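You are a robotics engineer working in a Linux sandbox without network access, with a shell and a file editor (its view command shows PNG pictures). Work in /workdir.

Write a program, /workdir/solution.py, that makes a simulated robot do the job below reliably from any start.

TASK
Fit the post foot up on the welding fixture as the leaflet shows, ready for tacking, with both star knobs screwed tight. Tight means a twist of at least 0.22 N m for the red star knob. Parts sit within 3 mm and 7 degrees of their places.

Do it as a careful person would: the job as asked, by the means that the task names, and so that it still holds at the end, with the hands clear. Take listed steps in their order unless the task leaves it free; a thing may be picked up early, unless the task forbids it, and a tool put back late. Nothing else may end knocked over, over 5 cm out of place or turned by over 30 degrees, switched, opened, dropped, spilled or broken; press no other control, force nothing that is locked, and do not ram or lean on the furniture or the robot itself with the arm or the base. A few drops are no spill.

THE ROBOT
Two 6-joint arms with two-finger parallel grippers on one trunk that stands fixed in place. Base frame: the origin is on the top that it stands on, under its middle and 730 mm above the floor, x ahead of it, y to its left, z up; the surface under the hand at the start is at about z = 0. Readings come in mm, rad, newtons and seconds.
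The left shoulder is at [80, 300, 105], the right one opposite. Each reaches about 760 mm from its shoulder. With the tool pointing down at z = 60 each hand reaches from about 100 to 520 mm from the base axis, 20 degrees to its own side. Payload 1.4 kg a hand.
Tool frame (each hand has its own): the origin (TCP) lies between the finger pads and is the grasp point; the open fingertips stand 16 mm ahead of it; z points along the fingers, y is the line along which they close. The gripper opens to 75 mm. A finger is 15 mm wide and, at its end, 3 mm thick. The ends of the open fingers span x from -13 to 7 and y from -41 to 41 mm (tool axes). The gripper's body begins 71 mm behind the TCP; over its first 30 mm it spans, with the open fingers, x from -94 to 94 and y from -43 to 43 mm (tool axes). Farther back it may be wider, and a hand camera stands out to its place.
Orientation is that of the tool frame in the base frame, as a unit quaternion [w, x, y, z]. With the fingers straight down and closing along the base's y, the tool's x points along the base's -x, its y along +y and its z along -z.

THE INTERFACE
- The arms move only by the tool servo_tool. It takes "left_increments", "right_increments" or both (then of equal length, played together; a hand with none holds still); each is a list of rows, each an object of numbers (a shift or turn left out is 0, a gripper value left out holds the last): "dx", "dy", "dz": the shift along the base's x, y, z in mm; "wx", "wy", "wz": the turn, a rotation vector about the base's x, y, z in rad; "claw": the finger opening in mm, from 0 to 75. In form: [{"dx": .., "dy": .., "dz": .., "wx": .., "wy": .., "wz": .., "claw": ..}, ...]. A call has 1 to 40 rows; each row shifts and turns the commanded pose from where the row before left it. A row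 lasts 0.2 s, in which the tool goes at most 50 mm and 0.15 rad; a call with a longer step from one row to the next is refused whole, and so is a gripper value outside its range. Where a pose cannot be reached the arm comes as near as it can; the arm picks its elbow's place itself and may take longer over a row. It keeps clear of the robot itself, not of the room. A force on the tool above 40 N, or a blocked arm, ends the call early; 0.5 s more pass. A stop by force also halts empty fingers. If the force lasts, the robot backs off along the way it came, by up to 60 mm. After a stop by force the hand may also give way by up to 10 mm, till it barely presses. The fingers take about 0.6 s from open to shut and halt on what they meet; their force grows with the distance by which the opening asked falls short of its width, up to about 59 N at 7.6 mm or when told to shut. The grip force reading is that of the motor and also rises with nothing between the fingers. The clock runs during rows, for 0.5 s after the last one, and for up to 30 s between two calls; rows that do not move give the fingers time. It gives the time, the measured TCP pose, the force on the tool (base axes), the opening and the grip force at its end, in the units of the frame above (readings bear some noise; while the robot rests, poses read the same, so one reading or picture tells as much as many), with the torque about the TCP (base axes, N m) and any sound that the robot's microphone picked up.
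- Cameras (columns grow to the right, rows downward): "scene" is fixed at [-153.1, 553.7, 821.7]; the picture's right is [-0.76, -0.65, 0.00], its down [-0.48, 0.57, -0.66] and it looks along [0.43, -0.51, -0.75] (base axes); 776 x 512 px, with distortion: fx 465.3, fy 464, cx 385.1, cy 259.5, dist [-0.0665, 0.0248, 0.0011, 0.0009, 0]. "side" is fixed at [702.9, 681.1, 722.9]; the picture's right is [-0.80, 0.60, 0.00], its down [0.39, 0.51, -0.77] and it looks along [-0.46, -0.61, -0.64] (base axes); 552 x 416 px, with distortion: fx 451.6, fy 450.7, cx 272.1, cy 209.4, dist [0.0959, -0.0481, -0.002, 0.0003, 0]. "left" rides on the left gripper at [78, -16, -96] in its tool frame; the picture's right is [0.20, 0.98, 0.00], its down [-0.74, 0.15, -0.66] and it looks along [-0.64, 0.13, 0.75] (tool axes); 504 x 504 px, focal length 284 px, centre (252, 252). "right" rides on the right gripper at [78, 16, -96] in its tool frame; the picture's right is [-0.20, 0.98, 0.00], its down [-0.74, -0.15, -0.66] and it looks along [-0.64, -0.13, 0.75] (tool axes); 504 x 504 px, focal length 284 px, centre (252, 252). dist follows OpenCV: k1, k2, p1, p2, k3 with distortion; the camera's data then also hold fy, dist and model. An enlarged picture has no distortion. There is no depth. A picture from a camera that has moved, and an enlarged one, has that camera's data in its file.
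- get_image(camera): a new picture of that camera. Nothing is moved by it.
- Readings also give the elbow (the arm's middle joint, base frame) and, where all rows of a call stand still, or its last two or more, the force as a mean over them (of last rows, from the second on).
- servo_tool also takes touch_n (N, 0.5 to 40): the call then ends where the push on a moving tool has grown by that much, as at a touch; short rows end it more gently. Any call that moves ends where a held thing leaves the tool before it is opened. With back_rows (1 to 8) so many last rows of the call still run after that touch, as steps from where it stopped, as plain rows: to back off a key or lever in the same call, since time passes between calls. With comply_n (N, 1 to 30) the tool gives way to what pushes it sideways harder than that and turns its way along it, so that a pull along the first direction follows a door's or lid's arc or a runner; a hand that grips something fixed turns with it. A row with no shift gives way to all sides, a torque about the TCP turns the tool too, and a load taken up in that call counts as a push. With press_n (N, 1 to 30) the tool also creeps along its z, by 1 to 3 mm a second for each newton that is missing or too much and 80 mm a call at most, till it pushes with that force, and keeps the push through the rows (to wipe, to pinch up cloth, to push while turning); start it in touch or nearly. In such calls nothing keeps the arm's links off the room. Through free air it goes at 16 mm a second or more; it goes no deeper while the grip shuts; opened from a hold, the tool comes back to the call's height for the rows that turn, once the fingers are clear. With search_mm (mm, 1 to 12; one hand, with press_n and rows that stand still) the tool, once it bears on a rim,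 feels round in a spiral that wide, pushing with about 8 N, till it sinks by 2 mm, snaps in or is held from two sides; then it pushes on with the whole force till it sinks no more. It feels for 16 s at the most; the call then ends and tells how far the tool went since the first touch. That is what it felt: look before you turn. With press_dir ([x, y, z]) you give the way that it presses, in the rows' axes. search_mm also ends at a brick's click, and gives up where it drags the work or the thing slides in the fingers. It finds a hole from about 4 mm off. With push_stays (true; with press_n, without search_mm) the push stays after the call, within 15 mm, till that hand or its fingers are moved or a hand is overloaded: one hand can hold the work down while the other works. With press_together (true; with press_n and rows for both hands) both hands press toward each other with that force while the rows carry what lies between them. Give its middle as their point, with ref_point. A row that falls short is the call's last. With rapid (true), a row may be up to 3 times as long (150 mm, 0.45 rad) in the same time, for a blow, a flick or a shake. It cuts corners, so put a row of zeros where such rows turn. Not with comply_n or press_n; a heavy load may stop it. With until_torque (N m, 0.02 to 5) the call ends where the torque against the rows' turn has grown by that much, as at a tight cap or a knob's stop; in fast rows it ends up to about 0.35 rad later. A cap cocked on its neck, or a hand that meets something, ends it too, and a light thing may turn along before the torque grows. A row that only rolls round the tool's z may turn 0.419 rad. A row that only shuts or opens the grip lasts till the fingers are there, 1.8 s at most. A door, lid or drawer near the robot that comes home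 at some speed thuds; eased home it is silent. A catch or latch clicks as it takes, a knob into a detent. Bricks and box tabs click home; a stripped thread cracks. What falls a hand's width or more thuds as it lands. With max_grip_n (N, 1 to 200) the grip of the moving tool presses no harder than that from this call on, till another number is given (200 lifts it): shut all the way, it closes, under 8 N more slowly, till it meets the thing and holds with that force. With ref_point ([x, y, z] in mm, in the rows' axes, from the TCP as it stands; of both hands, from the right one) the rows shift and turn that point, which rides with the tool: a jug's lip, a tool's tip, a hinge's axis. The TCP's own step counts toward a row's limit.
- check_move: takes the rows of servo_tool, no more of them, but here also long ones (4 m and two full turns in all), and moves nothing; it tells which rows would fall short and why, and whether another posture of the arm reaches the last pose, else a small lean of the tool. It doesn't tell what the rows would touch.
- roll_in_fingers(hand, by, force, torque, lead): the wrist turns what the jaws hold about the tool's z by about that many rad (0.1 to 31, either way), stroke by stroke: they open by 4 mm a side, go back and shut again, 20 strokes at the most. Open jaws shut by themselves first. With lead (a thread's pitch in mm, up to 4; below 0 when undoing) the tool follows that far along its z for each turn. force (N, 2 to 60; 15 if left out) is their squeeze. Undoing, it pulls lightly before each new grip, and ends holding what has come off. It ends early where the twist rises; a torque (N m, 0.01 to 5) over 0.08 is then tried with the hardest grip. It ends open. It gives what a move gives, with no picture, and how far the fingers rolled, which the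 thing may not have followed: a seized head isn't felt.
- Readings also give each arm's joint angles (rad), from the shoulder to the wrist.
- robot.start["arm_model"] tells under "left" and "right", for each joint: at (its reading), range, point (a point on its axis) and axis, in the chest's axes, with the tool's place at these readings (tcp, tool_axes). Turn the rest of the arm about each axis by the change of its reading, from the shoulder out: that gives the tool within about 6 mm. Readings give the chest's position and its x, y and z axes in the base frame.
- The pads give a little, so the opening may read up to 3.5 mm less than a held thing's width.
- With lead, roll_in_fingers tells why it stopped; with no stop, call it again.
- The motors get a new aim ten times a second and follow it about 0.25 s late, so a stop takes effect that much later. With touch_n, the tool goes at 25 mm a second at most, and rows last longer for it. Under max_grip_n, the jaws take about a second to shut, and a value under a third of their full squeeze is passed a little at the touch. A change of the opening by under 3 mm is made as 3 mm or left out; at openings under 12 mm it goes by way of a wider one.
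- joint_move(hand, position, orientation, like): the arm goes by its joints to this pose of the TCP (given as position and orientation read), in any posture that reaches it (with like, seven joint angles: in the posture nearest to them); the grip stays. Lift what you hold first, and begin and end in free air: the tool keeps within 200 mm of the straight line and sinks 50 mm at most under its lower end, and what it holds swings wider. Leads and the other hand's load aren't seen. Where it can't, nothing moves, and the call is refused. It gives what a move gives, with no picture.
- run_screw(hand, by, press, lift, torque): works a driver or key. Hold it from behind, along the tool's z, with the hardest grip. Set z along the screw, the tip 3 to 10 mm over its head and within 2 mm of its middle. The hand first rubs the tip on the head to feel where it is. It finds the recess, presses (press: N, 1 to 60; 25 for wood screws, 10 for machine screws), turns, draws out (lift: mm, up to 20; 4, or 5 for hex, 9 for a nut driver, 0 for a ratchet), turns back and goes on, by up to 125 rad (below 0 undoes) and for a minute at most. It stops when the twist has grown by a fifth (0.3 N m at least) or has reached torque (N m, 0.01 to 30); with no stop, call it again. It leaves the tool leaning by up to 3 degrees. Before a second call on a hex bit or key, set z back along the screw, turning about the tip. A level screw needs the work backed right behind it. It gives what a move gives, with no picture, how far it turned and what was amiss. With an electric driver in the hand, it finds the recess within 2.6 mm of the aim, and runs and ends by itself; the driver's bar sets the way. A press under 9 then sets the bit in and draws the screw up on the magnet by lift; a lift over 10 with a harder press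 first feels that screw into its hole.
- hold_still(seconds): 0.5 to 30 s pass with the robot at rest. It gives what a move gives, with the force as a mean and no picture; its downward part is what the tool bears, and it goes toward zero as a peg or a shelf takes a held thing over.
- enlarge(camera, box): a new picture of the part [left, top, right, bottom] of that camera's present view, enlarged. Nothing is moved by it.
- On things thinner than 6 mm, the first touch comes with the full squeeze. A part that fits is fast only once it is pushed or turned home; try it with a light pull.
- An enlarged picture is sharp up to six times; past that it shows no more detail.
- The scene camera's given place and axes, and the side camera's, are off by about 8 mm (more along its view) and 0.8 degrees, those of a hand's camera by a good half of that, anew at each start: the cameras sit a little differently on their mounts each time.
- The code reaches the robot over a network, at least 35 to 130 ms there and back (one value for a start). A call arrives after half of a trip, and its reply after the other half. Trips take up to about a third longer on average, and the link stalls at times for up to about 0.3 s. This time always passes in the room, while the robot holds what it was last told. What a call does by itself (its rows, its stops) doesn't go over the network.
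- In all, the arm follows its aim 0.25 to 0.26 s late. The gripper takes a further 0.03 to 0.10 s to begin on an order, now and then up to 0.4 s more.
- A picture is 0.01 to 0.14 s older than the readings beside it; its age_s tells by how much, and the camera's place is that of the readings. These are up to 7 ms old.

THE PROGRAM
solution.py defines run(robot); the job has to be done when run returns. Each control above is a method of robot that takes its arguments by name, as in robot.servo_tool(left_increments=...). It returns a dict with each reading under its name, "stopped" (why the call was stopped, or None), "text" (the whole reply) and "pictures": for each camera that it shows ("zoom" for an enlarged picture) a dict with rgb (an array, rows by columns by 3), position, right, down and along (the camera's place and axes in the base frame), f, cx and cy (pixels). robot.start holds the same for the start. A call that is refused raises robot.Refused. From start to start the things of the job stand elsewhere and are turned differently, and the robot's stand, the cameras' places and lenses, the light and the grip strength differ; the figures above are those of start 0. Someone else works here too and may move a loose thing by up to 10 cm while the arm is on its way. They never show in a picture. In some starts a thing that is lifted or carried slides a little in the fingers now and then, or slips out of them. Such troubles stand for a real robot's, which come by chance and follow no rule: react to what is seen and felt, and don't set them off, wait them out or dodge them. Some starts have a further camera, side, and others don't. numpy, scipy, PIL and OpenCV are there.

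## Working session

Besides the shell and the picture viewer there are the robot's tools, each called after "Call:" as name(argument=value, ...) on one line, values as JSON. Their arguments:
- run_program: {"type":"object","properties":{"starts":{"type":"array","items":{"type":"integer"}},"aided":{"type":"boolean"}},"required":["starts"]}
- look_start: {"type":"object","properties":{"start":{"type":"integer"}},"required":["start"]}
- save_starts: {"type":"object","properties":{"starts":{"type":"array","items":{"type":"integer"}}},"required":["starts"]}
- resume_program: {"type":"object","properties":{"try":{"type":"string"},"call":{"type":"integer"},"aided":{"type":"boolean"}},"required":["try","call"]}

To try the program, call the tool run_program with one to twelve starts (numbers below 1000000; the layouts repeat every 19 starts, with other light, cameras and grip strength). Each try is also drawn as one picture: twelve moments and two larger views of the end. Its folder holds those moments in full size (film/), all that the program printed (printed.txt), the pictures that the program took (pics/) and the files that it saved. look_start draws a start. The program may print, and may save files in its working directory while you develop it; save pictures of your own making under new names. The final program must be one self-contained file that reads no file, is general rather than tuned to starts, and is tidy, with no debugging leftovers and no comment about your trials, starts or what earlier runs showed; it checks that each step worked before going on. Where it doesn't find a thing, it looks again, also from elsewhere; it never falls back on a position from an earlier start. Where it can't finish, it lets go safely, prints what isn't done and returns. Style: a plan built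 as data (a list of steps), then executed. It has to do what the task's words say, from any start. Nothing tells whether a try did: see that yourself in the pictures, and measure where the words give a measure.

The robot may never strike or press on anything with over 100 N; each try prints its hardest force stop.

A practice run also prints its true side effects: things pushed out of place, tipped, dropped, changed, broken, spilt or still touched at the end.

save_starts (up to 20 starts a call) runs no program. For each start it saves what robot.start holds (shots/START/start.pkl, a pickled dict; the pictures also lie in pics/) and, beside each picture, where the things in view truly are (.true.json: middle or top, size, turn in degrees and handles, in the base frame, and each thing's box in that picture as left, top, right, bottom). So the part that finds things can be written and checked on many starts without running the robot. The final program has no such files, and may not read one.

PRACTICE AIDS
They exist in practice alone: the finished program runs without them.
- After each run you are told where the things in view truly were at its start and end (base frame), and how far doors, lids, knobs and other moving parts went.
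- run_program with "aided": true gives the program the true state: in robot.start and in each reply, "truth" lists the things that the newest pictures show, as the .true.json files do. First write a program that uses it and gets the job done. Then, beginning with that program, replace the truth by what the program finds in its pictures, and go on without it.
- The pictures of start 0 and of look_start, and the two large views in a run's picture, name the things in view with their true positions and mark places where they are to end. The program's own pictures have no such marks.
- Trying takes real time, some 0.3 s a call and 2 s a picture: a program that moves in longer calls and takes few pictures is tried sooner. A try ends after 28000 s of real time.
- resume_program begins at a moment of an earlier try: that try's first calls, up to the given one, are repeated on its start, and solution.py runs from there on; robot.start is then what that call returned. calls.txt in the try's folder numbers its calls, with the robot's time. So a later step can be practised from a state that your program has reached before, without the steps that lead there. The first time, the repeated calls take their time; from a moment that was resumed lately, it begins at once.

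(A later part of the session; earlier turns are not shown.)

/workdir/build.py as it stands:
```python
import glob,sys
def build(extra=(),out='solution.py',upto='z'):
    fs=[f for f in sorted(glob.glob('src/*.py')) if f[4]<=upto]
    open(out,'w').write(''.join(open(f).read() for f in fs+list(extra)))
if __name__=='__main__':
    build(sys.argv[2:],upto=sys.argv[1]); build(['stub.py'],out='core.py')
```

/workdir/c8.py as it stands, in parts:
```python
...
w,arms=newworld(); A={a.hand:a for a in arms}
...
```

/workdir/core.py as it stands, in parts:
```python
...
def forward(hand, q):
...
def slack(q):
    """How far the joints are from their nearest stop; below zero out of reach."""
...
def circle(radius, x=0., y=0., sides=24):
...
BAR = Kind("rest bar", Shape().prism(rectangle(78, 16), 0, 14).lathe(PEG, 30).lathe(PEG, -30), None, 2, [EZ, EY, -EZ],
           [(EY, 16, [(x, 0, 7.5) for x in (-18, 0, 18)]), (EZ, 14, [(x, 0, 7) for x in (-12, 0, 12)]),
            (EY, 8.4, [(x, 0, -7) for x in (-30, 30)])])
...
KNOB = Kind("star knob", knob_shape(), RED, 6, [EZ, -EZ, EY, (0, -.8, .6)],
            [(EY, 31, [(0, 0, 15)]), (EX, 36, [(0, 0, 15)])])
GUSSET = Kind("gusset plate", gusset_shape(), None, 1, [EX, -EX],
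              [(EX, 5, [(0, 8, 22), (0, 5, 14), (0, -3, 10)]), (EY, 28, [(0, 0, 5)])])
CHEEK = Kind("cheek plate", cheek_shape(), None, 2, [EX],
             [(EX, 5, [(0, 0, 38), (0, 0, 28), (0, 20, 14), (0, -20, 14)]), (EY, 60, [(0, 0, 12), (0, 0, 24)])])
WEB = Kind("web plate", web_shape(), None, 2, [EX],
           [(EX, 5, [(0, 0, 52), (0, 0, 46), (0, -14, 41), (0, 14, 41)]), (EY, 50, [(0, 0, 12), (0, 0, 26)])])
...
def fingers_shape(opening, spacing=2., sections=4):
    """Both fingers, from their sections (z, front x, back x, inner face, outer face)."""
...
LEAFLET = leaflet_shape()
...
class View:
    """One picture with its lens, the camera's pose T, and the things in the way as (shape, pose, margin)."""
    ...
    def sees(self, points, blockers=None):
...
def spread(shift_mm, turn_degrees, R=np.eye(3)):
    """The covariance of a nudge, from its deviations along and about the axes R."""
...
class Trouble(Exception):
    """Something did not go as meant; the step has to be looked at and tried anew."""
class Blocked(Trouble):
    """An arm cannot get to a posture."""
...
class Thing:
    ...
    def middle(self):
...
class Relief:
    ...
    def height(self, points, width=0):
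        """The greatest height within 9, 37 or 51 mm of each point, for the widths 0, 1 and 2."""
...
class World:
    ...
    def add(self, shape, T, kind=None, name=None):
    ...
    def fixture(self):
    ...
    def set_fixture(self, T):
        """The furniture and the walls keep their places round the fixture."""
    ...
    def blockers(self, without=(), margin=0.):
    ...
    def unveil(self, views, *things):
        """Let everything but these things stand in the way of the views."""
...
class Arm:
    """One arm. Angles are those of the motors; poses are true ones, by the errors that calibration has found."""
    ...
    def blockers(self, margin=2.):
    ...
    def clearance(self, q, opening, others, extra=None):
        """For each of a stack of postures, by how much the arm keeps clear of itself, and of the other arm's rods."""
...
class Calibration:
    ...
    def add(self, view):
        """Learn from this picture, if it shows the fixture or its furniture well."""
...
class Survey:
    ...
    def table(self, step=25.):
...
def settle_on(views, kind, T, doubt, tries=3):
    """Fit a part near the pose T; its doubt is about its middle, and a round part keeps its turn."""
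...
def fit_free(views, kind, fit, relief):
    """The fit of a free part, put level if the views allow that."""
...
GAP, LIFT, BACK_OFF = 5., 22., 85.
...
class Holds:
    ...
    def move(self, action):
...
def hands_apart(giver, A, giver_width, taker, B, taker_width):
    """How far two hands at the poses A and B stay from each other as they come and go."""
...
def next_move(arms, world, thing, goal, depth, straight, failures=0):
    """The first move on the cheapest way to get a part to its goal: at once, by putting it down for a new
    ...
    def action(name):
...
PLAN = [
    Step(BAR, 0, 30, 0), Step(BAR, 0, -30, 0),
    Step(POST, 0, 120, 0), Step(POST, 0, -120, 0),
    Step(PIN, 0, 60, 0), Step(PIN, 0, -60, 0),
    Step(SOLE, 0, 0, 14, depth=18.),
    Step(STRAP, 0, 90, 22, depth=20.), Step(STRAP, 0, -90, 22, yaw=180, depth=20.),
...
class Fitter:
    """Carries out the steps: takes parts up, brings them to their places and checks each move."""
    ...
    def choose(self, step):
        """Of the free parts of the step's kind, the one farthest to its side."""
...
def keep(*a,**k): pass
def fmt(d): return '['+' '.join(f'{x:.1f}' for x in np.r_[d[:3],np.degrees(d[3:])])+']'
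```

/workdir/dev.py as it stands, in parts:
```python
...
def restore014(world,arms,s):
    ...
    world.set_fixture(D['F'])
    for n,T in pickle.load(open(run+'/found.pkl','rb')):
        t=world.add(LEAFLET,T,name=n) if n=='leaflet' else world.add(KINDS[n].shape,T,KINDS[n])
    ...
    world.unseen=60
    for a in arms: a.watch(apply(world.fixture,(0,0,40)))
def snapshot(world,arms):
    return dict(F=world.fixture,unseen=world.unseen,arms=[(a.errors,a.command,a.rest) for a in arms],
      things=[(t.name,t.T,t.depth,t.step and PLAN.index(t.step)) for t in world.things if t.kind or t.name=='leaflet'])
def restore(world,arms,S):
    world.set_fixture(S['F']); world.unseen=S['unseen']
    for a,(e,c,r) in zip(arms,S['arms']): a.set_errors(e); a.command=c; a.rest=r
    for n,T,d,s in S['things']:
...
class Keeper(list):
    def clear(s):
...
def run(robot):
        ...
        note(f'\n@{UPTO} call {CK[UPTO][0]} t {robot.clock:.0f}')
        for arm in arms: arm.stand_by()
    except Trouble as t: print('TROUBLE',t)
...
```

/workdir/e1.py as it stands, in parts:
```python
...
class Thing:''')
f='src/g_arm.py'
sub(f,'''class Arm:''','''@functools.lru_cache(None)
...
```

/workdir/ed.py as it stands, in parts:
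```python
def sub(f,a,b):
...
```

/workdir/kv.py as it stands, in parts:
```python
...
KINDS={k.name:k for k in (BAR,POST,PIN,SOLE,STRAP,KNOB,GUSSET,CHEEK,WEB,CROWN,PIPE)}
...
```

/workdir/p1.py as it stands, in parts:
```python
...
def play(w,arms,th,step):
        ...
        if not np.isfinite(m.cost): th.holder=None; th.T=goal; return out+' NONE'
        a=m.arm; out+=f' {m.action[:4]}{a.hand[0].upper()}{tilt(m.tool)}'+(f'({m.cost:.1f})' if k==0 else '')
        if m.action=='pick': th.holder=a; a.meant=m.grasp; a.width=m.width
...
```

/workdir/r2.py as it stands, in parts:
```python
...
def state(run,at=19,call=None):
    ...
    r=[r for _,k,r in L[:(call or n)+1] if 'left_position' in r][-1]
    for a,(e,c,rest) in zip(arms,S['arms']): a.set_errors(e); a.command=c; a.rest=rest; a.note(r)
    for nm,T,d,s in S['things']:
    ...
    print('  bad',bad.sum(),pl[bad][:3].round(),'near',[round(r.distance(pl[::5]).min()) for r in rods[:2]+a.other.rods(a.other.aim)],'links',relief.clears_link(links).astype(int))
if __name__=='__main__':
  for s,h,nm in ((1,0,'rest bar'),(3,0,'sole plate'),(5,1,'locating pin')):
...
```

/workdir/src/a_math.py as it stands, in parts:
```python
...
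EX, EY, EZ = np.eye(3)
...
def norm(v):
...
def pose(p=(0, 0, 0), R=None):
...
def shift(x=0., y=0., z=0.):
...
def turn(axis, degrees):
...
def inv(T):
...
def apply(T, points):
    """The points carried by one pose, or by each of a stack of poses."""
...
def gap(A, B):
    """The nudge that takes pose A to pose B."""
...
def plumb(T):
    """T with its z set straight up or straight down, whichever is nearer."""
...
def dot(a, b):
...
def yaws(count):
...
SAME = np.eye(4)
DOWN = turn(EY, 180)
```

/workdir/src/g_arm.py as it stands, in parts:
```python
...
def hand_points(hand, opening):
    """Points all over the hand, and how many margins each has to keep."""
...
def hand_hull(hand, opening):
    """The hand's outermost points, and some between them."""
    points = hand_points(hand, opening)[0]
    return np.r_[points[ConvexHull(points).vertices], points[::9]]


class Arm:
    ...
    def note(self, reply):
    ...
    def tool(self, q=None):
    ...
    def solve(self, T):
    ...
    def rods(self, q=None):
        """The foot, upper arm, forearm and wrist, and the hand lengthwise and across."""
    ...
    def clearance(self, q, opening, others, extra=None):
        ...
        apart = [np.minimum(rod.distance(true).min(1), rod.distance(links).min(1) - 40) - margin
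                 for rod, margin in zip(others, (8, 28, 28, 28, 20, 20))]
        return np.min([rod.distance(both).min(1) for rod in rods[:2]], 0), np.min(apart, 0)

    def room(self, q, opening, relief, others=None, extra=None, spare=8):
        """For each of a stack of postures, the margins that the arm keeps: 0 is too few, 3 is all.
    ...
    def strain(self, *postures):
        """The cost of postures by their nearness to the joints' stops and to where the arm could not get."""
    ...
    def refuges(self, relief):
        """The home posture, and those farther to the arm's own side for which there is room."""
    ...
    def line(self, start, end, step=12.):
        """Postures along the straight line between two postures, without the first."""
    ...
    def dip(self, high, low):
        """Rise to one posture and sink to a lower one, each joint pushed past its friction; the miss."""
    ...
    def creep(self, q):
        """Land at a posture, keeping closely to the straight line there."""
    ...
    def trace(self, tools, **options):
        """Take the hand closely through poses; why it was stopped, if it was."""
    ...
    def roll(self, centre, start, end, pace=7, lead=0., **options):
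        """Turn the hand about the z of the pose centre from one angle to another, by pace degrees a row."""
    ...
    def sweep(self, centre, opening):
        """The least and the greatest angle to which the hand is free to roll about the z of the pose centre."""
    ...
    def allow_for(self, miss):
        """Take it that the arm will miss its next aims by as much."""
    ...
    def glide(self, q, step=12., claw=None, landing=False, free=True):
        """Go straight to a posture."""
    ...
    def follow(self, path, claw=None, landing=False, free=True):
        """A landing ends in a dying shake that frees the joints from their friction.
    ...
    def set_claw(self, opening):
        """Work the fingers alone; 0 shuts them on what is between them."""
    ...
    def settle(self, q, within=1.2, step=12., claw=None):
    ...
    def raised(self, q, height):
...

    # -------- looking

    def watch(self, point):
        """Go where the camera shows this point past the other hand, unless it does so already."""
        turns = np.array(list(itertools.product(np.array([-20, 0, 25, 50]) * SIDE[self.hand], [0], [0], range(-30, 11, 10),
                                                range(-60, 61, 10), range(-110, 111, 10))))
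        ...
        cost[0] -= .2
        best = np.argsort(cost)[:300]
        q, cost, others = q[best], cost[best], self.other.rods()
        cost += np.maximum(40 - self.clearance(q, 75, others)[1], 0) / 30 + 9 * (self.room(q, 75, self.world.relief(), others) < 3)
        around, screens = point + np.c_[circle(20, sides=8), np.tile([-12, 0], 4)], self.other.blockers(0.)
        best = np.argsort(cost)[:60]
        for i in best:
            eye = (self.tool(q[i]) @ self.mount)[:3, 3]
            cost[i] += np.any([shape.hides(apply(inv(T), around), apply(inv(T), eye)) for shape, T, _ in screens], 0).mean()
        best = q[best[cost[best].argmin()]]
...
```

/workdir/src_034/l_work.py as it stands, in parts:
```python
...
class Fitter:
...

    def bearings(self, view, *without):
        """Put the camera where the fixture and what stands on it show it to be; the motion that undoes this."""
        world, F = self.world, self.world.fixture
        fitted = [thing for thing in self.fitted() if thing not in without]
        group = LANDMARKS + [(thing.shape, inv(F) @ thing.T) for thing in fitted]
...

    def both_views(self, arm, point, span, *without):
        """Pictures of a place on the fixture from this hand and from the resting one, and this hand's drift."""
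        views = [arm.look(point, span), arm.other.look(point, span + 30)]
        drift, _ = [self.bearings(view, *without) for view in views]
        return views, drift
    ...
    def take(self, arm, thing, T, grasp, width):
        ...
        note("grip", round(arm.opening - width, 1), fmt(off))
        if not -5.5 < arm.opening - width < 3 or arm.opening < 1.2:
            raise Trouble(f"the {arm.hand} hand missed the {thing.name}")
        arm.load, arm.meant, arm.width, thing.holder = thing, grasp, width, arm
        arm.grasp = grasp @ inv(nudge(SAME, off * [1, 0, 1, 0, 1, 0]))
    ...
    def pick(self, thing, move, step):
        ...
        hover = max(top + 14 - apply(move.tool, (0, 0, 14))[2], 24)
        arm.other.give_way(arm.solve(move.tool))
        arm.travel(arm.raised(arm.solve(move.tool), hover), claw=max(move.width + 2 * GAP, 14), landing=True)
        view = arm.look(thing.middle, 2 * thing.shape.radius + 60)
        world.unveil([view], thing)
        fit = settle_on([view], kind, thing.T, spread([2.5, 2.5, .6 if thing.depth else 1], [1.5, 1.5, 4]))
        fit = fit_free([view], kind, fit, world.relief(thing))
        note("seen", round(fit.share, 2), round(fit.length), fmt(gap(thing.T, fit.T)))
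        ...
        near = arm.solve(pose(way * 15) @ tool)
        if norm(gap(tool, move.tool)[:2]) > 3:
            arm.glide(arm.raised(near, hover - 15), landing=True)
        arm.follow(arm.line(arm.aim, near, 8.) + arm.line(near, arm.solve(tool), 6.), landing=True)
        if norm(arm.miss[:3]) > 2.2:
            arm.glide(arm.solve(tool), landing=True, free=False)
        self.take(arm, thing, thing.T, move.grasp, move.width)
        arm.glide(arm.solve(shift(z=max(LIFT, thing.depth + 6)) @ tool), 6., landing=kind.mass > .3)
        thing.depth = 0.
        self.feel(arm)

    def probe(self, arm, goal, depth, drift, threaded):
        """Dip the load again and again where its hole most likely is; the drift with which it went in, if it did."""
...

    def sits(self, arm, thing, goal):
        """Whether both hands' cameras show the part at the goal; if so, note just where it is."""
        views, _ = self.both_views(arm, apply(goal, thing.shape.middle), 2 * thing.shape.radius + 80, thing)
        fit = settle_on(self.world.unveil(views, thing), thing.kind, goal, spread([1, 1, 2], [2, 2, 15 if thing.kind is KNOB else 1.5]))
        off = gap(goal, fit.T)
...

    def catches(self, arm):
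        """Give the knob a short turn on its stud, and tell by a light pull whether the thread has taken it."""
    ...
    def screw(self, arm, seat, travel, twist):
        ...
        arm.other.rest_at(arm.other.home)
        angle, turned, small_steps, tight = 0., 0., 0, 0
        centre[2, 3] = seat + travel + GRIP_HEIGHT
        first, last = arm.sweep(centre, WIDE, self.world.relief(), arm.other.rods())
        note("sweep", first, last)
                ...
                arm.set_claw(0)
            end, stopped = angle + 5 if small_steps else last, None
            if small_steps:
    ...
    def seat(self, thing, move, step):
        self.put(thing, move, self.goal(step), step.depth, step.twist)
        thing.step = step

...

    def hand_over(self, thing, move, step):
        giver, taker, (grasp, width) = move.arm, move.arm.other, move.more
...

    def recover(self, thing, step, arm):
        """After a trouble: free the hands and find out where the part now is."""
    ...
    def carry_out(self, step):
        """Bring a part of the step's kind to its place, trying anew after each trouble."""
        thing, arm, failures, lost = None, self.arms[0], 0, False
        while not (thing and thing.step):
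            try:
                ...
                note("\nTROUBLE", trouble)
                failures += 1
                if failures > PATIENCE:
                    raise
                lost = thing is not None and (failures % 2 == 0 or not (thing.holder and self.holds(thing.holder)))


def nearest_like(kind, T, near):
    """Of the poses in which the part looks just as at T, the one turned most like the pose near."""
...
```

```bash
cd /workdir && cat > e2.py <<'E'
from ed import sub
f='src/g_arm.py'
sub(f,'''    """The hand's outermost points, and some between them."""
    points = hand_points(hand, opening)[0]
    return np.r_[points[ConvexHull(points).vertices], points[::9]]''','''    """The hand's outermost points, those of its camera, and some between them."""
    points = hand_points(hand, opening)[0]
    return np.r_[points[ConvexHull(points).vertices], points[points[:, 0] > 60], points[::11]]''')
sub(f,"(8, 28, 28, 28, 20, 20)","(12, 40, 40, 35, 40, 40)")
f='src/l_work.py'
sub(f,'''        """Pictures of a place on the fixture from this hand and from the resting one, and this hand's drift."""
''','''        """Pictures of a place on the fixture from this hand and from the idle one, and this hand's drift."""
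        arm.other.watch(point)
''')
sub(f,'''        arm.other.give_way(arm.solve(move.tool))
        arm.travel(arm.raised(arm.solve(move.tool), hover), claw=max(move.width + 2 * GAP, 14), landing=True)
''','''        q, relief, others = arm.solve(move.tool[None]), world.relief(thing), arm.other.rods(arm.other.refuges(world.relief())[-1])
        opening = widest(move.width, lambda opening: arm.room(q, opening, relief, others, spare=0)[0] > 1)
        arm.travel(arm.raised(q[0], hover), claw=opening, landing=True)
''')
sub(f,"fit = fit_free([view], kind, fit, world.relief(thing))","fit = fit_free([view], kind, fit, relief)")
sub(f,'''        if norm(gap(tool, move.tool)[:2]) > 3:
            arm.glide(arm.raised(near, hover - 15), landing=True)
        arm.follow(arm.line(arm.aim, near, 8.) + arm.line(near, arm.solve(tool), 6.), landing=True)
''','''        if norm(gap(tool, move.tool)[:2]) > 3:
            arm.glide(arm.raised(near, hover - 15), landing=True)
        if norm(gap(arm.tool(), tool)[:2]) > 4:
            arm.creep(near)
        arm.follow(arm.line(arm.aim, near, 8.) + arm.line(near, arm.solve(tool), 6.), landing=True)
''')
sub(f,'''        arm.glide(arm.solve(shift(z=max(LIFT, thing.depth + 6)) @ tool), 6., landing=kind.mass > .3)
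        thing.depth = 0.
''','''        if not self.on_stud(thing):
            arm.glide(arm.raised(arm.solve(tool), max(LIFT, thing.depth + 6)), 6., landing=kind.mass > .3)
        thing.depth = 0.
''')
sub(f,'''    # -------- looking
''','''    def on_stud(self, thing):
        """Whether the thing is a knob that stands on one of the studs, where the thread may hold it."""
        return thing.T[2, 2] > .98 and any(
            norm(off[:2]) < 5 and off[2] < step.depth + 4 for step in PLAN if step.twist and step.kind is thing.kind
            for off in [gap(self.world.fixture @ step.place, thing.T)])

    # -------- looking
''')
s=open(f).read()
a=s.index('    def probe(self'); b=s.index('    def sits(self')
s=s[:a]+'''    def probe(self, arm, goal, depth, drift, twist):
        """Dip the load again and again where its hole most likely is; the drift with which it went in, if it did."""
        thing, touches = arm.load, []
        heights = apply(goal, thing.shape.corners)[:, 2]
        foot = thing.shape.corners[heights < heights.min() + .2].mean(0)
        spots = np.dstack(np.meshgrid(*[np.arange(-3, 3.1, .25)] * 2))
        belief = np.exp(-dot(spots, spots) / 1.) + .06 * np.exp(-dot(spots, spots) / 5.)

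        def posture(height):
            return arm.raised(arm.solve(drift @ shift(*spot, depth + min(height, 0)) @ goal @ arm.grasp), max(height, 0))

        def landed():
            return apply(inv(drift) @ thing.T, foot) - apply(goal, foot) - EZ * depth

        for _ in range(5 if twist else 10):
            spot = spots.reshape(-1, 2)[np.argmax(cv2.GaussianBlur(belief, (0, 0), 2.4))]
            level = np.median(touches) if touches else 0
            arm.dip(posture(max(level, 0) + 4), posture(-min(depth + 1, 10)))
            touch = landed()
            if -ENTERED * min(depth, 10) < touch[2] < min(level, 0) - 1 and not twist:
                arm.glide(posture(-min(depth, 10)), landing=True, free=False)
            note("dip", spot, touch.round(1), landed()[2].round(1))
            if self.catches(arm, twist) if twist else landed()[2] < -ENTERED * min(depth, 10):
                return pose(landed() * [1, 1, 0]) @ drift
            self.feel(arm)
            arm.allow_for(np.r_[(.75 if norm(touch[:2] - spot) > 2 else .45) * (touch[:2] - spot), 0, 0, 0, 0])
            belief *= 1 - .85 * np.exp(-(np.linalg.norm(spots - touch[:2], axis=2) / .8) ** 3)
            touches.append(touch[2])

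    def press_home(self, arm, goal, depth, drift):
        """Shake the load down to its goal; whether it got there."""
        for beyond in (3, 9) if depth else (1,):
            arm.glide(arm.solve(drift @ shift(z=-beyond) @ goal @ arm.grasp), 5., landing=True, free=False)
            note("down", round((inv(drift) @ arm.load.T)[2, 3] - goal[2, 3], 1), arm.force)
            if (inv(drift) @ arm.load.T)[2, 3] - goal[2, 3] < np.clip(.4 * depth, 3.5, 7.5):
                return True
        return not depth

    def lower(self, arm, goal, depth, twist):
        """Aim the load at the goal by both hands' cameras and feel it into its hole; the hand's drift."""
        thing, drift, felt = arm.load, SAME, arm.grasp

        def posture(height):
            return arm.raised(arm.solve(drift @ shift(z=depth + 4) @ goal @ arm.grasp), height - 4)

        arm.travel(posture(17))
        for attempt in range(4):
            if attempt:
                arm.glide(posture(13), 6.)
            arm.allow_for(arm.dip(posture(17 - 4 * bool(attempt)), posture(10 - 3 * bool(attempt))))
            self.feel(arm)
            views, drift = self.both_views(arm, thing.middle - 5 * EZ, 2 * thing.shape.radius + 80)
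            arm.grasp = felt
            self.see_load(arm, views, drift, widely=attempt % 2)
            if twist:
                self.clear_for_rolling(arm)
            entered = self.probe(arm, goal, depth, drift, twist) if depth else drift
            if entered is not None and (twist or self.press_home(arm, goal, depth, entered)):
                return entered
        arm.glide(posture(17))
        raise Trouble(f"the {thing.name} would not go in")

    def leave(self, arm, goal, depth):
        """Let the load go at its goal, lift the hand and see that it sits there."""
        thing = arm.load
        self.let_go(arm)
        thing.T, thing.depth = goal, depth
        arm.glide(arm.raised(arm.aim, 35), 7.)
        if not self.sits(arm, thing, goal):
            raise Trouble(f"the {thing.name} does not sit in its place")

    def put(self, thing, move, goal, depth):
        goal = nearest_like(thing.kind, goal, move.tool @ inv(move.arm.meant))
        self.lower(move.arm, goal, depth, 0.)
        self.leave(move.arm, goal, depth)

    def fasten(self, thing, move, goal, depth, twist):
        """Start the knob on its stud, with room to roll the hand forward, and screw it tight."""
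        arm, drift = move.arm, SAME
        goal = nearest_like(thing.kind, goal, move.tool @ inv(arm.meant))
        self.clear_for_rolling(arm)
        if not (self.on_stud(thing) and self.catches(arm, twist)):
            first, last = arm.sweep(shift(z=depth) @ goal @ arm.grasp, WIDE)
            drift = self.lower(arm, goal @ turn(EZ, np.clip(LOBE + 15 - last, 0, -first)), depth, twist)
        seat = (drift @ goal)[2, 3]
        self.screw(arm, seat, np.clip(thing.T[2, 3] - seat + 2, 0, depth), twist)
        self.leave(arm, pose(goal[:3, 3], plumb(arm.tool() @ DOWN)[:3, :3]), depth)

'''+s[b:]
a=s.index('    def catches(self'); b=s.index('        angle, turned, small_steps')
s=s[:a]+'''    def clear_for_rolling(self, arm):
        q = arm.solve(plumb(arm.tool()) @ yaws(24))
        arm.other.make_way(q[slack(q) > -.1])

    def catches(self, arm, twist):
        """Give the knob a short turn on its stud, and tell by a light pull whether the thread has taken it."""
        centre = plumb(arm.tool())
        end = min(arm.sweep(centre, arm.width)[1], LOBE)
        stopped = arm.roll(shift(z=-4) @ centre, 0, end, until_torque=twist)
        self.feel(arm)
        arm.trace([shift(z=height) @ (plumb(arm.tool()) if stopped else centre @ turn(EZ, end)) for height in (0, 3, 6, 9)])
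        note("pull", round(arm.tool()[2, 3] - centre[2, 3], 1))
        self.feel(arm)
        return arm.tool()[2, 3] < centre[2, 3] + 3.5

    def screw(self, arm, seat, travel, twist):
        """Run the knob down to the height seat by strokes, then turn it on in small steps until it holds the twist."""
        centre = plumb(arm.tool())
        arm.trace([centre @ shift(z=depth) for depth in (-2, -1, 0)])
'''+s[b:]
open(f,'w').write(s)
sub(f,"first, last = arm.sweep(centre, WIDE, self.world.relief(), arm.other.rods())","first, last = arm.sweep(centre, WIDE)")
sub(f,'''            end, stopped = angle + 5''','''            if arm.opening < arm.width - 8:
                raise Trouble("the knob has slipped out of the fingers")
            end, stopped = angle + 5''')
sub(f,'''        self.put(thing, move, self.goal(step), step.depth, step.twist)
''','''        if step.twist:
            self.fasten(thing, move, self.goal(step), step.depth, step.twist)
        else:
            self.put(thing, move, self.goal(step), step.depth)
''')
s=open(f).read()
a=s.index('    def hand_over(self'); b=s.index('    def recover(self')
s=s[:a]+'''    def reach_in(self, taker, thing, grasp):
        """Bring the open fingers round a part that the other hand holds, by looking at it; where it was seen."""
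        seen = thing.T
        for distance in (46, 30, 30, 30):
            taker.creep(taker.solve(seen @ grasp @ shift(z=-distance)))
            view = taker.look(thing.middle, 2 * thing.shape.radius + 50)
            fit = settle_on(self.world.unveil([view], thing), thing.kind, seen, spread(1.5, 1.))
            note("other", round(fit.share, 2), fmt(gap(thing.T, fit.T)))
            keep([view], [(thing.shape, fit.T)])
            seen = fit.T if fit.share > .45 else seen
            if distance < 40:
                taker.creep(taker.solve(seen @ grasp))
                note("at", fmt(gap(seen @ grasp, taker.tool())))
                if norm(gap(seen @ grasp, taker.tool())[:3]) < 3.5:
                    return seen
        raise Blocked(taker, taker.aim, f"cannot get its fingers round the {thing.name}")

    def hand_over(self, thing, move, step):
        giver, taker, (grasp, width) = move.arm, move.arm.other, move.more
        place, back = move.tool @ inv(giver.meant), shift(z=-BACK_OFF)
        opening = widest(width, lambda opening: hands_apart(giver, giver.meant, giver.width, taker, grasp, opening - 2 * GAP) > 3)
        taker.withdraw()
        giver.travel(giver.solve(move.tool @ back))
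        taker.travel(taker.solve(place @ grasp @ back), claw=opening)
        giver.settle(giver.solve(move.tool))
        self.feel(giver)
        self.see_load(giver, [giver.look(thing.middle, 2 * thing.shape.radius + 50)])
        try:
            self.take(taker, thing, self.reach_in(taker, thing, grasp), grasp, width)
            self.let_go(giver)
        finally:
            empty = giver if thing.holder is taker else taker
            if empty is taker:
                taker.set_claw(opening)
            empty.glide(empty.solve(empty.tool(empty.aim) @ back), 7.)
        taker.glide(taker.solve(place @ grasp @ back))
        giver.withdraw()
        self.feel(taker)

    def set_down(self, thing):
        """Lay the load on a free spot of the table: as it would rest there, or else just under the upright hand."""
        arm, kind, relief, spots = thing.holder, thing.kind, self.world.relief(), self.survey.table(35.)
        resting = sorted((rest @ like @ arm.grasp for rest in kind.rests for like in kind.symmetries), key=lambda tool: tool[2, 2])
        held = np.r_[apply(inv(arm.grasp), kind.shape.corners), fingers_shape(round(arm.opening)).corners]
        places = np.array([shift(x, y) @ yaw for x, y, _ in spots[relief.height(spots, 2) < 12] for yaw in yaws(8)])
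        for upright in [pose(R=tool[:3, :3]) for tool in resting[:3] if tool[2, 2] < -.5] + [DOWN]:
            tools = places @ shift(z=3 - apply(upright, held)[:, 2].min()) @ upright
            q = arm.solve(tools)
            cost = arm.strain(q, arm.solve(shift(z=LIFT) @ tools)) + np.linalg.norm(tools[:, :2, 3] - (250, 0), axis=1) / 100
            for i in np.argsort(cost)[:100]:
                if np.isfinite(cost[i]) and arm.room(q[i:i + 1], arm.width + 2 * GAP, relief)[0]:
                    arm.travel(q[i], landing=True)
                    return self.let_go(arm)
        raise Trouble(f"there is no room to put the {thing.name} down")

    def holds(self, arm):
        return -5.5 < arm.opening - arm.width < 3 + 3 * (arm.load.kind is KNOB) and arm.opening > 1.2

    def free_hands(self):
        """Put down what the hands still hold, open them and lift them clear."""
        for arm in self.arms:
            if arm.load and self.holds(arm) and not self.on_stud(arm.load):
                self.set_down(arm.load)
            elif arm.load:
                self.let_go(arm)
            elif arm.opening < 14:
                arm.set_claw(14)
            if arm.tool()[2, 3] < 130:
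                with contextlib.suppress(Blocked):
                    arm.glide(arm.raised(arm.aim, 50), 7.)

'''+s[b:]
open(f,'w').write(s)
sub(f,'''        thing, arm, failures, lost = None, self.arms[0], 0, False
''','''        thing, failures, lost = None, 0, False
        for arm in self.arms:
            arm.barred.clear()
''')
sub(f,'''                failures += 1
''','''                failures += 1
                if isinstance(trouble, Blocked):
                    trouble.arm.barred.append(trouble.q)
''')
sub(f,'''def nearest_like(''','''def widest(width, fits):
    """The opening with which to go round something of this width: a generous one if it fits."""
    return next((opening for opening in (min(width + 24, 75), min(width + 16, 75)) if fits(opening)), width + 2 * GAP)


def nearest_like(''')
sub(f,'''        if not -5.5 < arm.opening - width < 3 or arm.opening < 1.2:
            raise''','''        if not -5.5 < arm.opening - width < 3 or arm.opening < 1.2:
            arm.set_claw(max(arm.opening, width) + 2 * GAP)
            raise''')
sub(f,'''            elif arm.opening < 14:
                arm.set_claw(14)
''','')
sub('dev.py',"(a.errors,a.command,a.rest)","(a.errors,a.command,None)")
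sub('dev.py',"a.command=c; a.rest=r","a.command=c")
sub('dev.py',"    for a in arms: a.watch(apply(world.fixture,(0,0,40)))\n","")
sub('dev.py',"arm.stand_by()","arm.withdraw()")
E
python3 e2.py && python3 build.py z && python3 c8.py | head -7 | cut -c1-200; cat sv.py | head -20; time python3 p1.py "[0,1,2,3,4,5]" | cut -c1-900
```

```text
other [-88 -85 -85 -85 -83 -83 -82 -82 -80 -80 -79 -79 -78 -77 -77 -76 -75 -75 -73 -72 -70 -69 -67 -67 -66 -65 -64 -64 -64 -63 -63 -63 -63 -62 -62 -61 -60 -59 -59 -58 -57 -57 -56 -55 -54 -52 -52 -51 -
 -49 -47 -47 -47 -47 -47 -46 -45 -45 -44 -44 -44 -43 -43 -43 -43 -42 -42 -42 -41 -41 -41 -41 -41 -41 -40 -40 -40 -40 -39 -39 -39 -39 -39 -38 -38 -38 -37 -37 -37 -36 -36 -35 -35 -35 -34 -34 -34 -34
 -33 -33 -33 -32 -31 -31 -29 -29 -28 -28 -28 -28 -27 -27 -27 -27 -26 -26 -26 -26 -26 -26 -26 -25 -25 -24 -24 -24 -24 -24 -23 -23 -22 -21 -21 -21 -20 -20 -19 -19 -19 -18 -18 -18 -18 -17 -17 -16 -14
 -11 -10  -6  -4  -3  -2   2   2   2   2   3   5   6   7   8   8   8   8  12  14  16  19  23]
own [-14 -12 -11 -10 -10 -10 -10  -9  -8  -8  -8  -8  -8  -8  -8  -7  -7  -7  -7  -7  -7  -7  -7  -7  -7  -6  -6  -6  -6  -6  -6  -6  -5  -5  -4  -4  -4  -4  -4  -3  -3  -2  -2  -2  -2  -2  -2  -2  -1
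  -1  -1  -1  -1   0   0   1   1   1   2   2   3   4   4   4   4   6   7   7  15]
free [array([-18, -15, -12, -12, -11,  -8,  -8,  -8,  -7,  -6,  -5,  -3,  -1,  -1,   0,   1,   2,   3,   3,   6,   8,   9,  10,  10,  10,  12,  14,  14,  14,  16]), array([-87, -86, -85, -84, -83, -81
from dbg import *
def load(run,s=None):
    D=pickle.load(open(run+'/survey.pkl','rb')); s=int(run.split('start')[-1])%19
    class R: start=pickle.load(open(f'shots/{s}/start.pkl','rb'))
    world=World(); arms=[Arm(R,h,world) for h in SIDE]; arms[0].other,arms[1].other=arms[1],arms[0]
    for a,e in zip(arms,D['errors']): a.set_errors(e)
    V=[]
    for d in D['views']:
        v=View(d['pic']); a=arms[d['hand']=='right']; a.q=d['q']; a.other.q=d['oq']; a.opening=d['opening']; v.arm=a; v.q=d['q']; v.opening=d['opening']; v.T=a.tool()@a.mount; v.hands=v.blockers=a.blockers()+a.other.blockers(6); V.append(v)
    D['truth']={(t['name'],tuple(np.round(t['middle']))):t for t in D['truth'] if 'middle' in t}
    return D,V,world,arms
def mosaic(V,F,z,x0,x1,y0,y1,res):
    x,y=np.meshgrid(np.arange(x1,x0,-res),np.arange(y1,y0,-res),indexing='ij'); P=apply(F,np.dstack([x,y,0*x+z-DECK]).reshape(-1,3))
    best=np.zeros(len(P)); out=np.zeros((len(P),3),np.uint8)
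    for v in V:
        uv=v.pixels(P); d=P-v.eye; w=v.covers(P)*(uv[:,1]<215)*(-d[:,2]/np.linalg.norm(d,axis=1))**4
        m=w>best; best[m]=w[m]; out[m]=sample(v.rgb,uv[m])
    return out.reshape(x.shape+(3,))
CY={0:-330,1:-330,8:-330,2:-430,5:-430,6:-430,9:-430,11:-430,3:-80,10:-80,14:-80,16:-80,17:-80,4:-180,18:-180,7:-230,12:-230,13:-230,15:-230}
def nominal(s): s%=19; return shift({3:250,16:200}.get(s,300)+5,CY[s]+265,DECK)
{'rest bar': 1016, 'heel post': 481, 'locating pin': 313, 'sole plate': 424, 'clamp strap': 1800, 'star knob': 303, 'gusset plate': 1296, 'cheek plate': 1044, 'web plate': 1044, 'crown plate': 498, 'socket pipe': 664} 2.2
0 5 bar pickL10(1.5) seatL10|bar pickL-10(1.8) seatL-10|post pickL10(1.4) seatL10|post pickR9(1.9) seatR10|pin pickL-19(3.8) seatL-19|pin pickL-40(5.1) seatL-40|sole pickR0(1.2) seatR0|strap pickL0(3.6) seatL0|strap pickR9(1.8) seatR10|knob pickL0(1.7) seatL0|knob pickR1(2.4) seatR0|gusset pickR0(1.0) seatR0|gusset pickR-9(1.9) seatR-10|cheek pickR9(1.2) seatR10|cheek pickR9(1.2) seatR10|web pickR9(1.3) seatR10|web pickR10(1.3) seatR10|crown pickR10(1.8) seatR10|pipe pickR20(2.3) seatR19Traceback (most recent call last):
  File "/workdir/p1.py", line 25, in <module>
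    w,arms=setup(s); t=time.time(); res=[]
           ~~~~~^^^
  File "/workdir/p1.py", line 5, in setup
    run=f'runs/014_start{s}'; D,V,w,arms=load(run); w.set_fixture(D['F'])
                                         ~~~~^^^^^
  File "/workdir/sv.py", line 3, in load
    D=pickle.load(open(run+'/survey.pkl','rb')); s=int(run.split('start')[-1])%19
                  ~~~~^^^^^^^^^^^^^^^^^^^^^^^^
FileNotFoundError: [Errno 2] No such file or directory: 'runs/014_start1/survey.pkl'

real	0m8.280s
user	0m8.215s
sys	0m0.181s
```

```bash
cd /workdir && ls runs | grep -E '^(014|033|034)' | tr '\n' ' '; ls runs/014_*/found.pkl | tr '\n' ' '; sed -i 's/a.command=c; a.rest=rest; a.note(r)/a.command=c; a.note(r)/' r2.py
cat > p4.py <<'E'
# kinematic dry run of all moves incl. routes
import sys,os,time
from r2 import *
import sv,core
def setup(s):
    for r in ('034','033'):
        if os.path.exists(f'runs/{r}_start{s}/ckpt.pkl'):
            w,arms,_=state(f'{r}_start{s}',0); return w,arms
    run=f'runs/014_start{s}'; D,V,w,arms=sv.load(run); w.set_fixture(D['F']); w.unseen=60
    for n,T in pickle.load(open(run+'/found.pkl','rb')):
        t=w.add(LEAFLET,T,name=n) if n=='leaflet' else w.add(KINDS[n].shape,T,KINDS[n])
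        if t.kind in (CHEEK,WEB,GUSSET): t.depth=12.
    return w,arms
LOG=[]
def send(self,path,claw=None,**o):
    assert np.isfinite(path).all()
    P=np.array(path); own,oth=self.clearance(P,self.opening,self.other.rods()); LOG.append((own.min(),oth.min(),len(path)))
    self.command=self.reading=forward(self.hand,path[-1]); self.q=path[-1]
    if claw is not None: self.opening=claw
    if self.load: self.load.T=self.tool()@inv(self.grasp)
Arm.send=send
def tilt(T): return int(np.degrees(np.arccos(np.clip(-T[2,2],-1,1)))*np.sign(-T[2,0]+1e-9))
def play(w,arms,th,step):
    goal=w.fixture@step.place; out=''; del LOG[:]
    for k in range(8):
        m=next_move(arms,w,th,goal,step.depth,bool(step.twist))
        if not np.isfinite(m.cost): raise Trouble('NONE')
        a=m.arm; out+=f' {m.action[:2]}{a.hand[0].upper()}{tilt(m.tool)}'+(f'({m.cost:.1f})' if k==0 else '')
        if m.action=='pick':
            top=apply(th.T,th.shape.corners)[:,2].max(); hover=max(top+14-apply(m.tool,(0,0,14))[2],24); q=a.solve(m.tool[None]); rel=w.relief(th)
            op=widest(m.width,lambda o:a.room(q,o,rel,a.other.rods(a.other.refuges(w.relief())[-1]),spare=0)[0]>1)
            if op<min(m.width+24,75): out+=f'o{op-m.width:.0f}'
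            a.travel(a.raised(q[0],hover),claw=op); a.glide(q[0]); th.holder=a; a.load=th; a.meant=a.grasp=m.grasp; a.width=a.opening=m.width
            a.glide(a.raised(q[0],max(LIFT,th.depth+6)))
        elif m.action=='hand_over':
            t=a.other; g,wd=m.more; place,back=m.tool@inv(a.meant),shift(z=-BACK_OFF)
            op=widest(wd,lambda o:hands_apart(a,a.meant,a.width,t,g,o-2*GAP)>3); out+=f'o{op-wd:.0f}'
            t.withdraw(); a.travel(a.solve(m.tool@back)); t.travel(t.solve(place@g@back),claw=op); n=len(LOG); a.glide(a.solve(m.tool)); t.glide(t.solve(place@g))
            a.load=None; t.load=th; th.holder=t; t.meant=t.grasp=g; t.width=t.opening=wd; a.glide(a.solve(m.tool@back)); t.glide(t.solve(place@g@back)); del LOG[n:]; a.withdraw()
        else:
            T=m.tool@inv(a.meant); d=step.depth if m.action=='seat' else m.more
            q=a.solve(shift(z=d+4)@m.tool); a.travel(a.raised(q,13)); a.glide(a.raised(q,6)); q0=a.other.aim; a.other.watch(th.middle); q1=a.other.aim
            def seen():
                v=View(dict(rgb=np.zeros((504,504,3)),f=284,cx=252,cy=252,position=(0,0,0),right=EX,down=EY,along=EZ)); v.T=a.other.tool()@a.other.mount
                P=apply(th.T,th.kind.skin); return v.sees(P,a.blockers()+a.other.blockers()).mean()
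            if seen()<.6: out+=f'v{seen():.1f}'
            a.glide(a.solve(m.tool)); th.T=T; th.holder=a.load=None; th.depth=d; a.opening+=10; a.glide(a.raised(a.aim,35)); a.other.watch(th.middle)
            out+='w'*int(np.abs(q1-q0).max()>.01)+'W'*int(np.abs(a.other.aim-q1).max()>.01)
            if m.action=='seat':
                X=np.array(LOG); 
                return out+(f' own{X[:,0].min():.0f}' if X[:,0].min()<6 else '')+(f' oth{X[:,1].min():.0f}' if X[:,1].min()<10 else '')
    return out+' LOOP'
if __name__=='__main__':
    for s in eval(sys.argv[1]):
        w,arms=setup(s); t=time.time(); res=[]; F=Fitter(arms,w,None)
        for a in arms: a.send([a.home],75)
        for step in PLAN:
            th=F.choose(step)
            try: r=play(w,arms,th,step)
            except Trouble as e:
                r=' !!!'+str(e); th.holder=None; th.T=w.fixture@step.place
                for a in arms: a.load=None; a.send([a.home],75)
            res.append(step.kind.name.replace(' plate','').split()[-1]+r); th.step=step
        print(s,round(time.time()-t),'|'.join(res),flush=True)
E
(python3 p4.py "[1,2,3,4,5]" > /tmp/a.txt 2>&1 &  python3 p4.py "[7,8,9,11,15]" > /tmp/b.txt 2>&1; wait; cat /tmp/a.txt /tmp/b.txt)
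```

```text
014_start0 014_start10 014_start11 014_start13 014_start15 014_start16 014_start17 014_start3 014_start5 014_start7 014_start8 014_start9 033_start1 033_start12 033_start14 033_start2 033_start4 033_start6 034_start1 034_start11 034_start15 034_start2 034_start3 034_start4 034_start5 034_start7 034_start8 034_start9 runs/014_start0/found.pkl runs/014_start10/found.pkl runs/014_start11/found.pkl runs/014_start13/found.pkl runs/014_start15/found.pkl runs/014_start16/found.pkl runs/014_start17/found.pkl runs/014_start3/found.pkl runs/014_start5/found.pkl runs/014_start7/found.pkl runs/014_start8/found.pkl runs/014_start9/found.pkl 1 13 bar piL-19(2.6) seL-19w|bar piR10(1.5) seR10w|post piL9(1.5) seL10v0.5w|post piL-30(2.8) seL-29v0.3w|pin piL20(3.3) seL19w|pin piR9(2.0) seR10w|sole piR0(1.3) seR0|strap piL13(2.4)o10 seL10v0.6w|strap piR10(2.0) seR10w|knob piL0(2.1) seL0w|knob piR0(1.4) seR0w|gusset piR0(1.0) seR0v0.5w|gusset piR-20(2.6) seR-19|cheek piR10(1.2) seR10|cheek piR10(1.2) seR10|web piR10(1.3) seR10|web piR11(1.3) seR10|crown piR10(1.8) seR10|pipe piR20(2.4) seR19v0.5w
2 14 bar piL21(2.8) seL19w|bar piR0(1.3) seR0w|post piL9(1.5) seL10w|post piR10(1.4) seR10w|pin piL9(2.3) seL10w|pin piR-19(3.4) seR-19w|sole piR0(1.2) seR0|strap piR9(1.8) seR10w|strap piR-9(1.7) seR-10|knob piR0(2.1) seR0|knob piR9(7.0) paR10 piR0 seR0v0.4|gusset piR0(1.0) seR0v0.5|gusset piR0(1.1) seR0v0.6w|cheek piR9(1.1) seR10|cheek piR10(1.1) seR10|web piR10(1.3) seR10|web piR10(1.3) seR10|crown piR10(1.7) seR10|pipe piR9(2.2) seR10v0.6
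3 13 bar piL0(1.3) seL0w|bar piL1(1.4) seL0|post piL-10(1.6) seL-10|post piL9(1.4) seL10v0.4w|pin piL10(2.1) seL10w|pin piL10(2.0) seL10|sole piL10(1.3) seL10w|strap piL13(2.2)o10 seL10|strap piL-9(2.7)o10 seL-10v0.6|knob piL0(1.4) seL0v0.4|knob piL0(1.4) seL0v0.4|gusset piR20(6.7) paR19v0.4w piL0 seL0v0.6w|gusset piR20(1.7) seR19v0.4w|cheek piL10(1.2) seL10w|cheek piL10(1.2) seL10w|web piL-10(1.7) seL-10w|web piL-9(1.7) seL-10w|crown piR29(3.6) seR30v0.2w|pipe piL9(2.0) seL10v0.6w
4 16 bar piL12(2.7) seL0w|bar piL49(9.6)o10 seL50w|post piL9(1.4) seL10|post piL-10(1.7) seL-10v0.3w|pin piL9(2.0) seL10w|pin piL9(2.2) seL10|sole piR9(1.4) seR10w|strap piL26(13.5)o10 paL29w piL-10 seL-10w|strap piL-19(8.2) paL-19v0.5w piR10 seR10w|knob piL0(1.5)o16 seL0w|knob piL0(2.1) seL0w|gusset piR19(1.6) seR19v0.5w|gusset piR10(1.2) seR10v0.5W|cheek piR19(1.7) seR19v0.6|cheek piR9(1.6) seR10v0.4w|web piR20(2.0) seR19w|web piR20(2.1) seR19|crown piR20(2.6) seR19|pipe piL19(2.4) seL19v0.5w
5 17 bar piL-10(2.1) seL-10w|bar piR-9(1.6) seR-10w|post piL10(1.4) seL10w|post piR10(1.4) seR10w|pin piR10(2.0) seR10w|pin piR10(2.0) seR10|sole piR0(1.2) seR0|strap piL2(7.9) paL10w piR0 seR0w|strap piR-20(2.2) seR-19|knob piL-40(8.5) paL-40v0.5w piR0 seR0w|knob piR0(1.4) seR0v0.4w|gusset piR0(0.9) seR0v0.5|gusset piR0(1.2) seR0v0.6|cheek piR10(1.1) seR10|cheek piR10(1.1) seR10|web piR10(1.1) seR10|web piR-9(1.3) seR-10|crown piR9(1.7) seR10|pipe piR10(2.0) seR10v0.6
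7 16 bar piL0(1.4) seL0w|bar piL-4(2.4) seL-10|post piL10(1.9) seL10v0.6|post piR10(1.4) seR10w|pin piL10(2.0) seL10w|pin piL10(2.3) seL10w|sole piR9(1.3) seR10w|strap piL10(1.8) seL10v0.6w|strap piL9(7.9) paL10v0.5w piL10 seL10w|knob piL0(1.5) seL0w|knob piR0(2.8)o16 seR0v0.3w|gusset piR9(1.2) seR10w|gusset piR0(1.2) seR0v0.4W|cheek piR10(1.4) seR10w|cheek piR10(1.3) seR10W|web piR20(1.8) seR19|web piR10(1.7) seR10|crown piR9(2.3) seR10|pipe piL19(2.3) seL19v0.5w
8 19 bar piL-20(8.7) paL-19w piR0 seR0w|bar piL5(13.6) haL54o24 seR0w|post piL9(1.4) seL10v0.5w|post piR9(1.5) seR10w|pin piL10(2.1) seL10w|pin piL19(3.0) seL19v0.4w|sole piR0(1.2) seR0w|strap piL9(7.7) paL10v0.5w piR10 seR10w|strap piR-19(2.8) seR-19v0.2w|knob piR0(2.0) seR0w|knob piR0(1.5) seR0w|gusset piR9(1.0) seR10v0.6w|gusset piR-10(2.5) seR-10v0.4|cheek piR10(1.2) seR10|cheek piR10(1.2) seR10|web piR10(1.3) seR10|web piR10(1.6) seR10|crown piR10(1.7) seR10w|pipe piR-19(2.3) seR-19
9 20 bar piL-9(14.0) haL92o24 seR-10w|bar piR0(1.4) seR0w|post piR9(1.4) seR10v0.4w|post piR0(1.4) seR0|pin piL20(3.0) seL19w|pin piR9(2.0) seR10w|sole piR0(1.2) seR0|strap piL9(7.7) paL10v0.5w piR10 seR10w|strap piL10(8.1) paL10w piR10 seR10w|knob piR0(1.5) seR0|knob piR0(1.4) seR0v0.4|gusset piR0(1.0) seR0v0.5|gusset piR0(1.1) seR0v0.4|cheek piR10(1.1) seR10|cheek piR10(1.1) seR10|web piR10(1.3) seR10|web piR10(1.3) seR10|crown piR9(2.0) seR10|pipe piR9(2.0) seR10v0.6
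11 19 bar piL20(2.6) seL19w|bar piR13(1.7) seR10w|post piR10(1.4) seR10w|post piR10(1.5) seR10|pin piL20(16.0) haL65o16 seR0w|pin piR10(2.1) seR10w|sole piR0(1.2) seR0|strap piL-23(12.4)o10 paL-19v0.1w piR10 seR10w own-16|strap piR10(1.7) seR10|knob piR0(1.8) seR0w|knob piR0(1.4) seR0v0.3|gusset piR0(0.9) seR0v0.5w|gusset piR-1(1.0) seR0v0.6|cheek piR10(1.1) seR10|cheek piR10(1.1) seR10|web piR11(1.2) seR10|web piR-9(1.3) seR-10|crown piR10(1.7) seR10|pipe piR-19(2.3) seR-19
15 26 bar piL9(1.5) seL10w|bar !!!NONE|post piL20(16.5) haL75o10 seR19v0.6w|post piR-10(1.8) seR-10w|pin piL50(6.9) seL-40v0.6w|pin piR9(2.0) seR10w|sole piR10(1.3) seR10w|strap piL9(8.0) paL10v0.5w piL10 seL10v0.6w|strap piL10(2.6) seL10w|knob piL0(1.8)o10 seL0w|knob piL9(6.9) paL10w piR0 seR0w|gusset piR9(1.2) seR10v0.6w|gusset piR0(1.2) seR0v0.4w|cheek piR10(1.4) seR10w|cheek piR9(1.3) seR10|web piR20(1.8) seR19v0.5w|web piR11(1.7) seR10v0.5|crown piR10(2.0) seR10v0.5|pipe piL-30(2.5) seL-29w
```

```bash
cd /workdir && cat > e3.py <<'E'
from ed import sub
f='src/g_arm.py'
sub(f,'''    def watch(self, point):
        """Go where the camera shows this point past the other hand, unless it does so already."""
''','''    def watch(self, points):
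        """Go where the camera shows these points past the other hand, unless it does so already."""
        point, screens = points.mean(0), self.other.blockers(0.)
''')
sub(f,'''        around, screens = point + np.c_[circle(20, sides=8), np.tile([-12, 0], 4)], self.other.blockers(0.)
        best = np.argsort(cost)[:60]''','''        best = np.argsort(cost)[:100]''')
sub(f,"apply(inv(T), around)","apply(inv(T), points)")
sub(f,"best = np.argsort(cost)[:300]","best = np.argsort(cost)[:400]")
f='src/l_work.py'
sub(f,'''    def both_views(self, arm, point, span, *without):
        """Pictures of a place on the fixture from this hand and from the idle one, and this hand's drift."""
        arm.other.watch(point)
''','''    def both_views(self, arm, thing):
        """Pictures of a part over the fixture from this hand and from the idle one, and this hand's drift."""
        point, span = thing.middle - 3 * EZ, 2 * thing.shape.radius + 80
        arm.other.watch(apply(thing.T, thing.kind.skin[::len(thing.kind.skin) // 40 + 1]))
''')
sub(f,"self.bearings(view, *without) for view in views","self.bearings(view, thing) for view in views")
sub(f,"def bearings(self, view, *without):","def bearings(self, view, without):")
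sub(f,"if thing not in without]","if thing is not without]")
sub(f,"self.both_views(arm, thing.middle - 5 * EZ, 2 * thing.shape.radius + 80)","self.both_views(arm, thing)")
sub(f,'''        views, _ = self.both_views(arm, apply(goal, thing.shape.middle), 2 * thing.shape.radius + 80, thing)
''','''        thing.T = goal
        views, _ = self.both_views(arm, thing)
''')
sub(f,"        thing.T, thing.depth = goal, depth\n","        thing.depth = depth\n")
sub('p4.py',"a.other.watch(th.middle); q1","a.other.watch(apply(th.T,th.kind.skin[::5])); q1")
sub('p4.py',"a.other.watch(th.middle)\n","a.other.watch(apply(th.T,th.kind.skin[::5]))\n")
E
python3 e3.py; python3 build.py z; cat > p5.py <<'E'
from p4 import *
import p4
w,arms=setup(11); F=Fitter(arms,w,None)
for a in arms: a.send([a.home],75)
th=F.choose(PLAN[7]); print(th.middle.round(),th.T[:3,2].round(2))
print(play(w,arms,th,PLAN[7])); print(np.round(LOG))
for s in (15,11):
    w,arms=setup(s)
    for t in w.things:
        if t.kind is BAR: print(s,t.middle.round(1),t.T[:3,2].round(2),apply(t.T,t.shape.corners)[:,2].min().round(1),t.depth)
E
python3 p5.py; head -1 runs/034_start15/notes.txt | tr ';' '\n' | grep -E 'bar|#' | head -20;  head -1 runs/034_start11/notes.txt | tr ';' '\n' | grep -E 'bar|#' | head -20; python3 - <<'E'
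import pickle
for s in (15,11):
    L=pickle.load(open(f'/workdir/runs/034_start{s}/log.pkl','rb')); seen=set()
    for _,k,r in L[:150]:
        for t in r.get('truth',[]):
            if 'bar' in t['name'] and str(t.get('middle')) not in seen: seen.add(str(t.get('middle'))); print(s,{k:v for k,v in t.items() if k not in('box',)})
E
```

```text
[144. 323.   6.] [-0. -0.  1.]
 piL-23(12.6)o10 paL-19w piR10o16 seR10v0.5w own-14
[[-14. 390.  15.]
 [  8. 395.   2.]
 [  8. 393.   2.]
 [ 13. 267.  37.]
 [146. 267.   1.]
 [ 49. 143.  17.]
 [146. 140.   1.]
 [146. 140.   3.]
 [ 56. 139.  14.]
 [ 87.  96.  35.]
 [201. 109.   3.]
 [200. 109.   2.]
 [119. 105.  37.]
 [154. 209.   1.]
 [ 54.  64.  21.]
 [156.  88.   3.]
 [153.  83.   3.]]
15 [370.2 528.5  13.5] [-0.  0.  1.] -0.0 0.010475114727544366
15 [270.1 211.    9.1] [-0.08 -0.02  1.  ] -7.0 6.95928354588175
11 [505.5 203.4   8.3] [-0.03  0.02  1.  ] -5.7 5.706855422478247
11 [114.3 142.1   8.4] [ 0.05 -0.03  1.  ] -6.8 6.830130315043106
 patch 343 [ 537. -183.   15.] bar 0.59
 #0
 #1
 patch 285 [372. 529.   9.] bar 0.68
 closer rests rest bar [372. 529.   9.] 0.81 0.82
 found rest bar [370. 529.  13.] 1.0
 #2
 #3
 patch 121 [260. 220.   9.] bar 0.66
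 closer rests rest bar [260. 220.   9.] 0.85 0.73
 found rest bar [270. 211.   9.] 1.0
 #4
 #5
 #0
 #1
 patch 294 [507. 202.   9.] bar 0.57
 closer rests rest bar [507. 202.   9.] 0.87 0.86
 found rest bar [505. 203.   8.] 1.0
 #2
 #3
 patch 238 [114. 139.   9.] bar 0.65
 closer rests rest bar [114. 139.   9.] 0.83 0.82
 found rest bar [114. 142.   8.] 1.0
 #4
 #5
15 {'name': 'rest bar', 'centre': [363.0, 529.0, 14.0], 'size': [16.0, 78.0, 27.0], 'yaw': -174.0, 'tilt': 0, 'foot_top_z': [0.0, 27.0]}
11 {'name': 'rest bar', 'centre': [124.0, 139.0, 14.0], 'size': [16.0, 78.0, 27.0], 'yaw': -145.0, 'tilt': 0, 'foot_top_z': [0.0, 27.0]}
```

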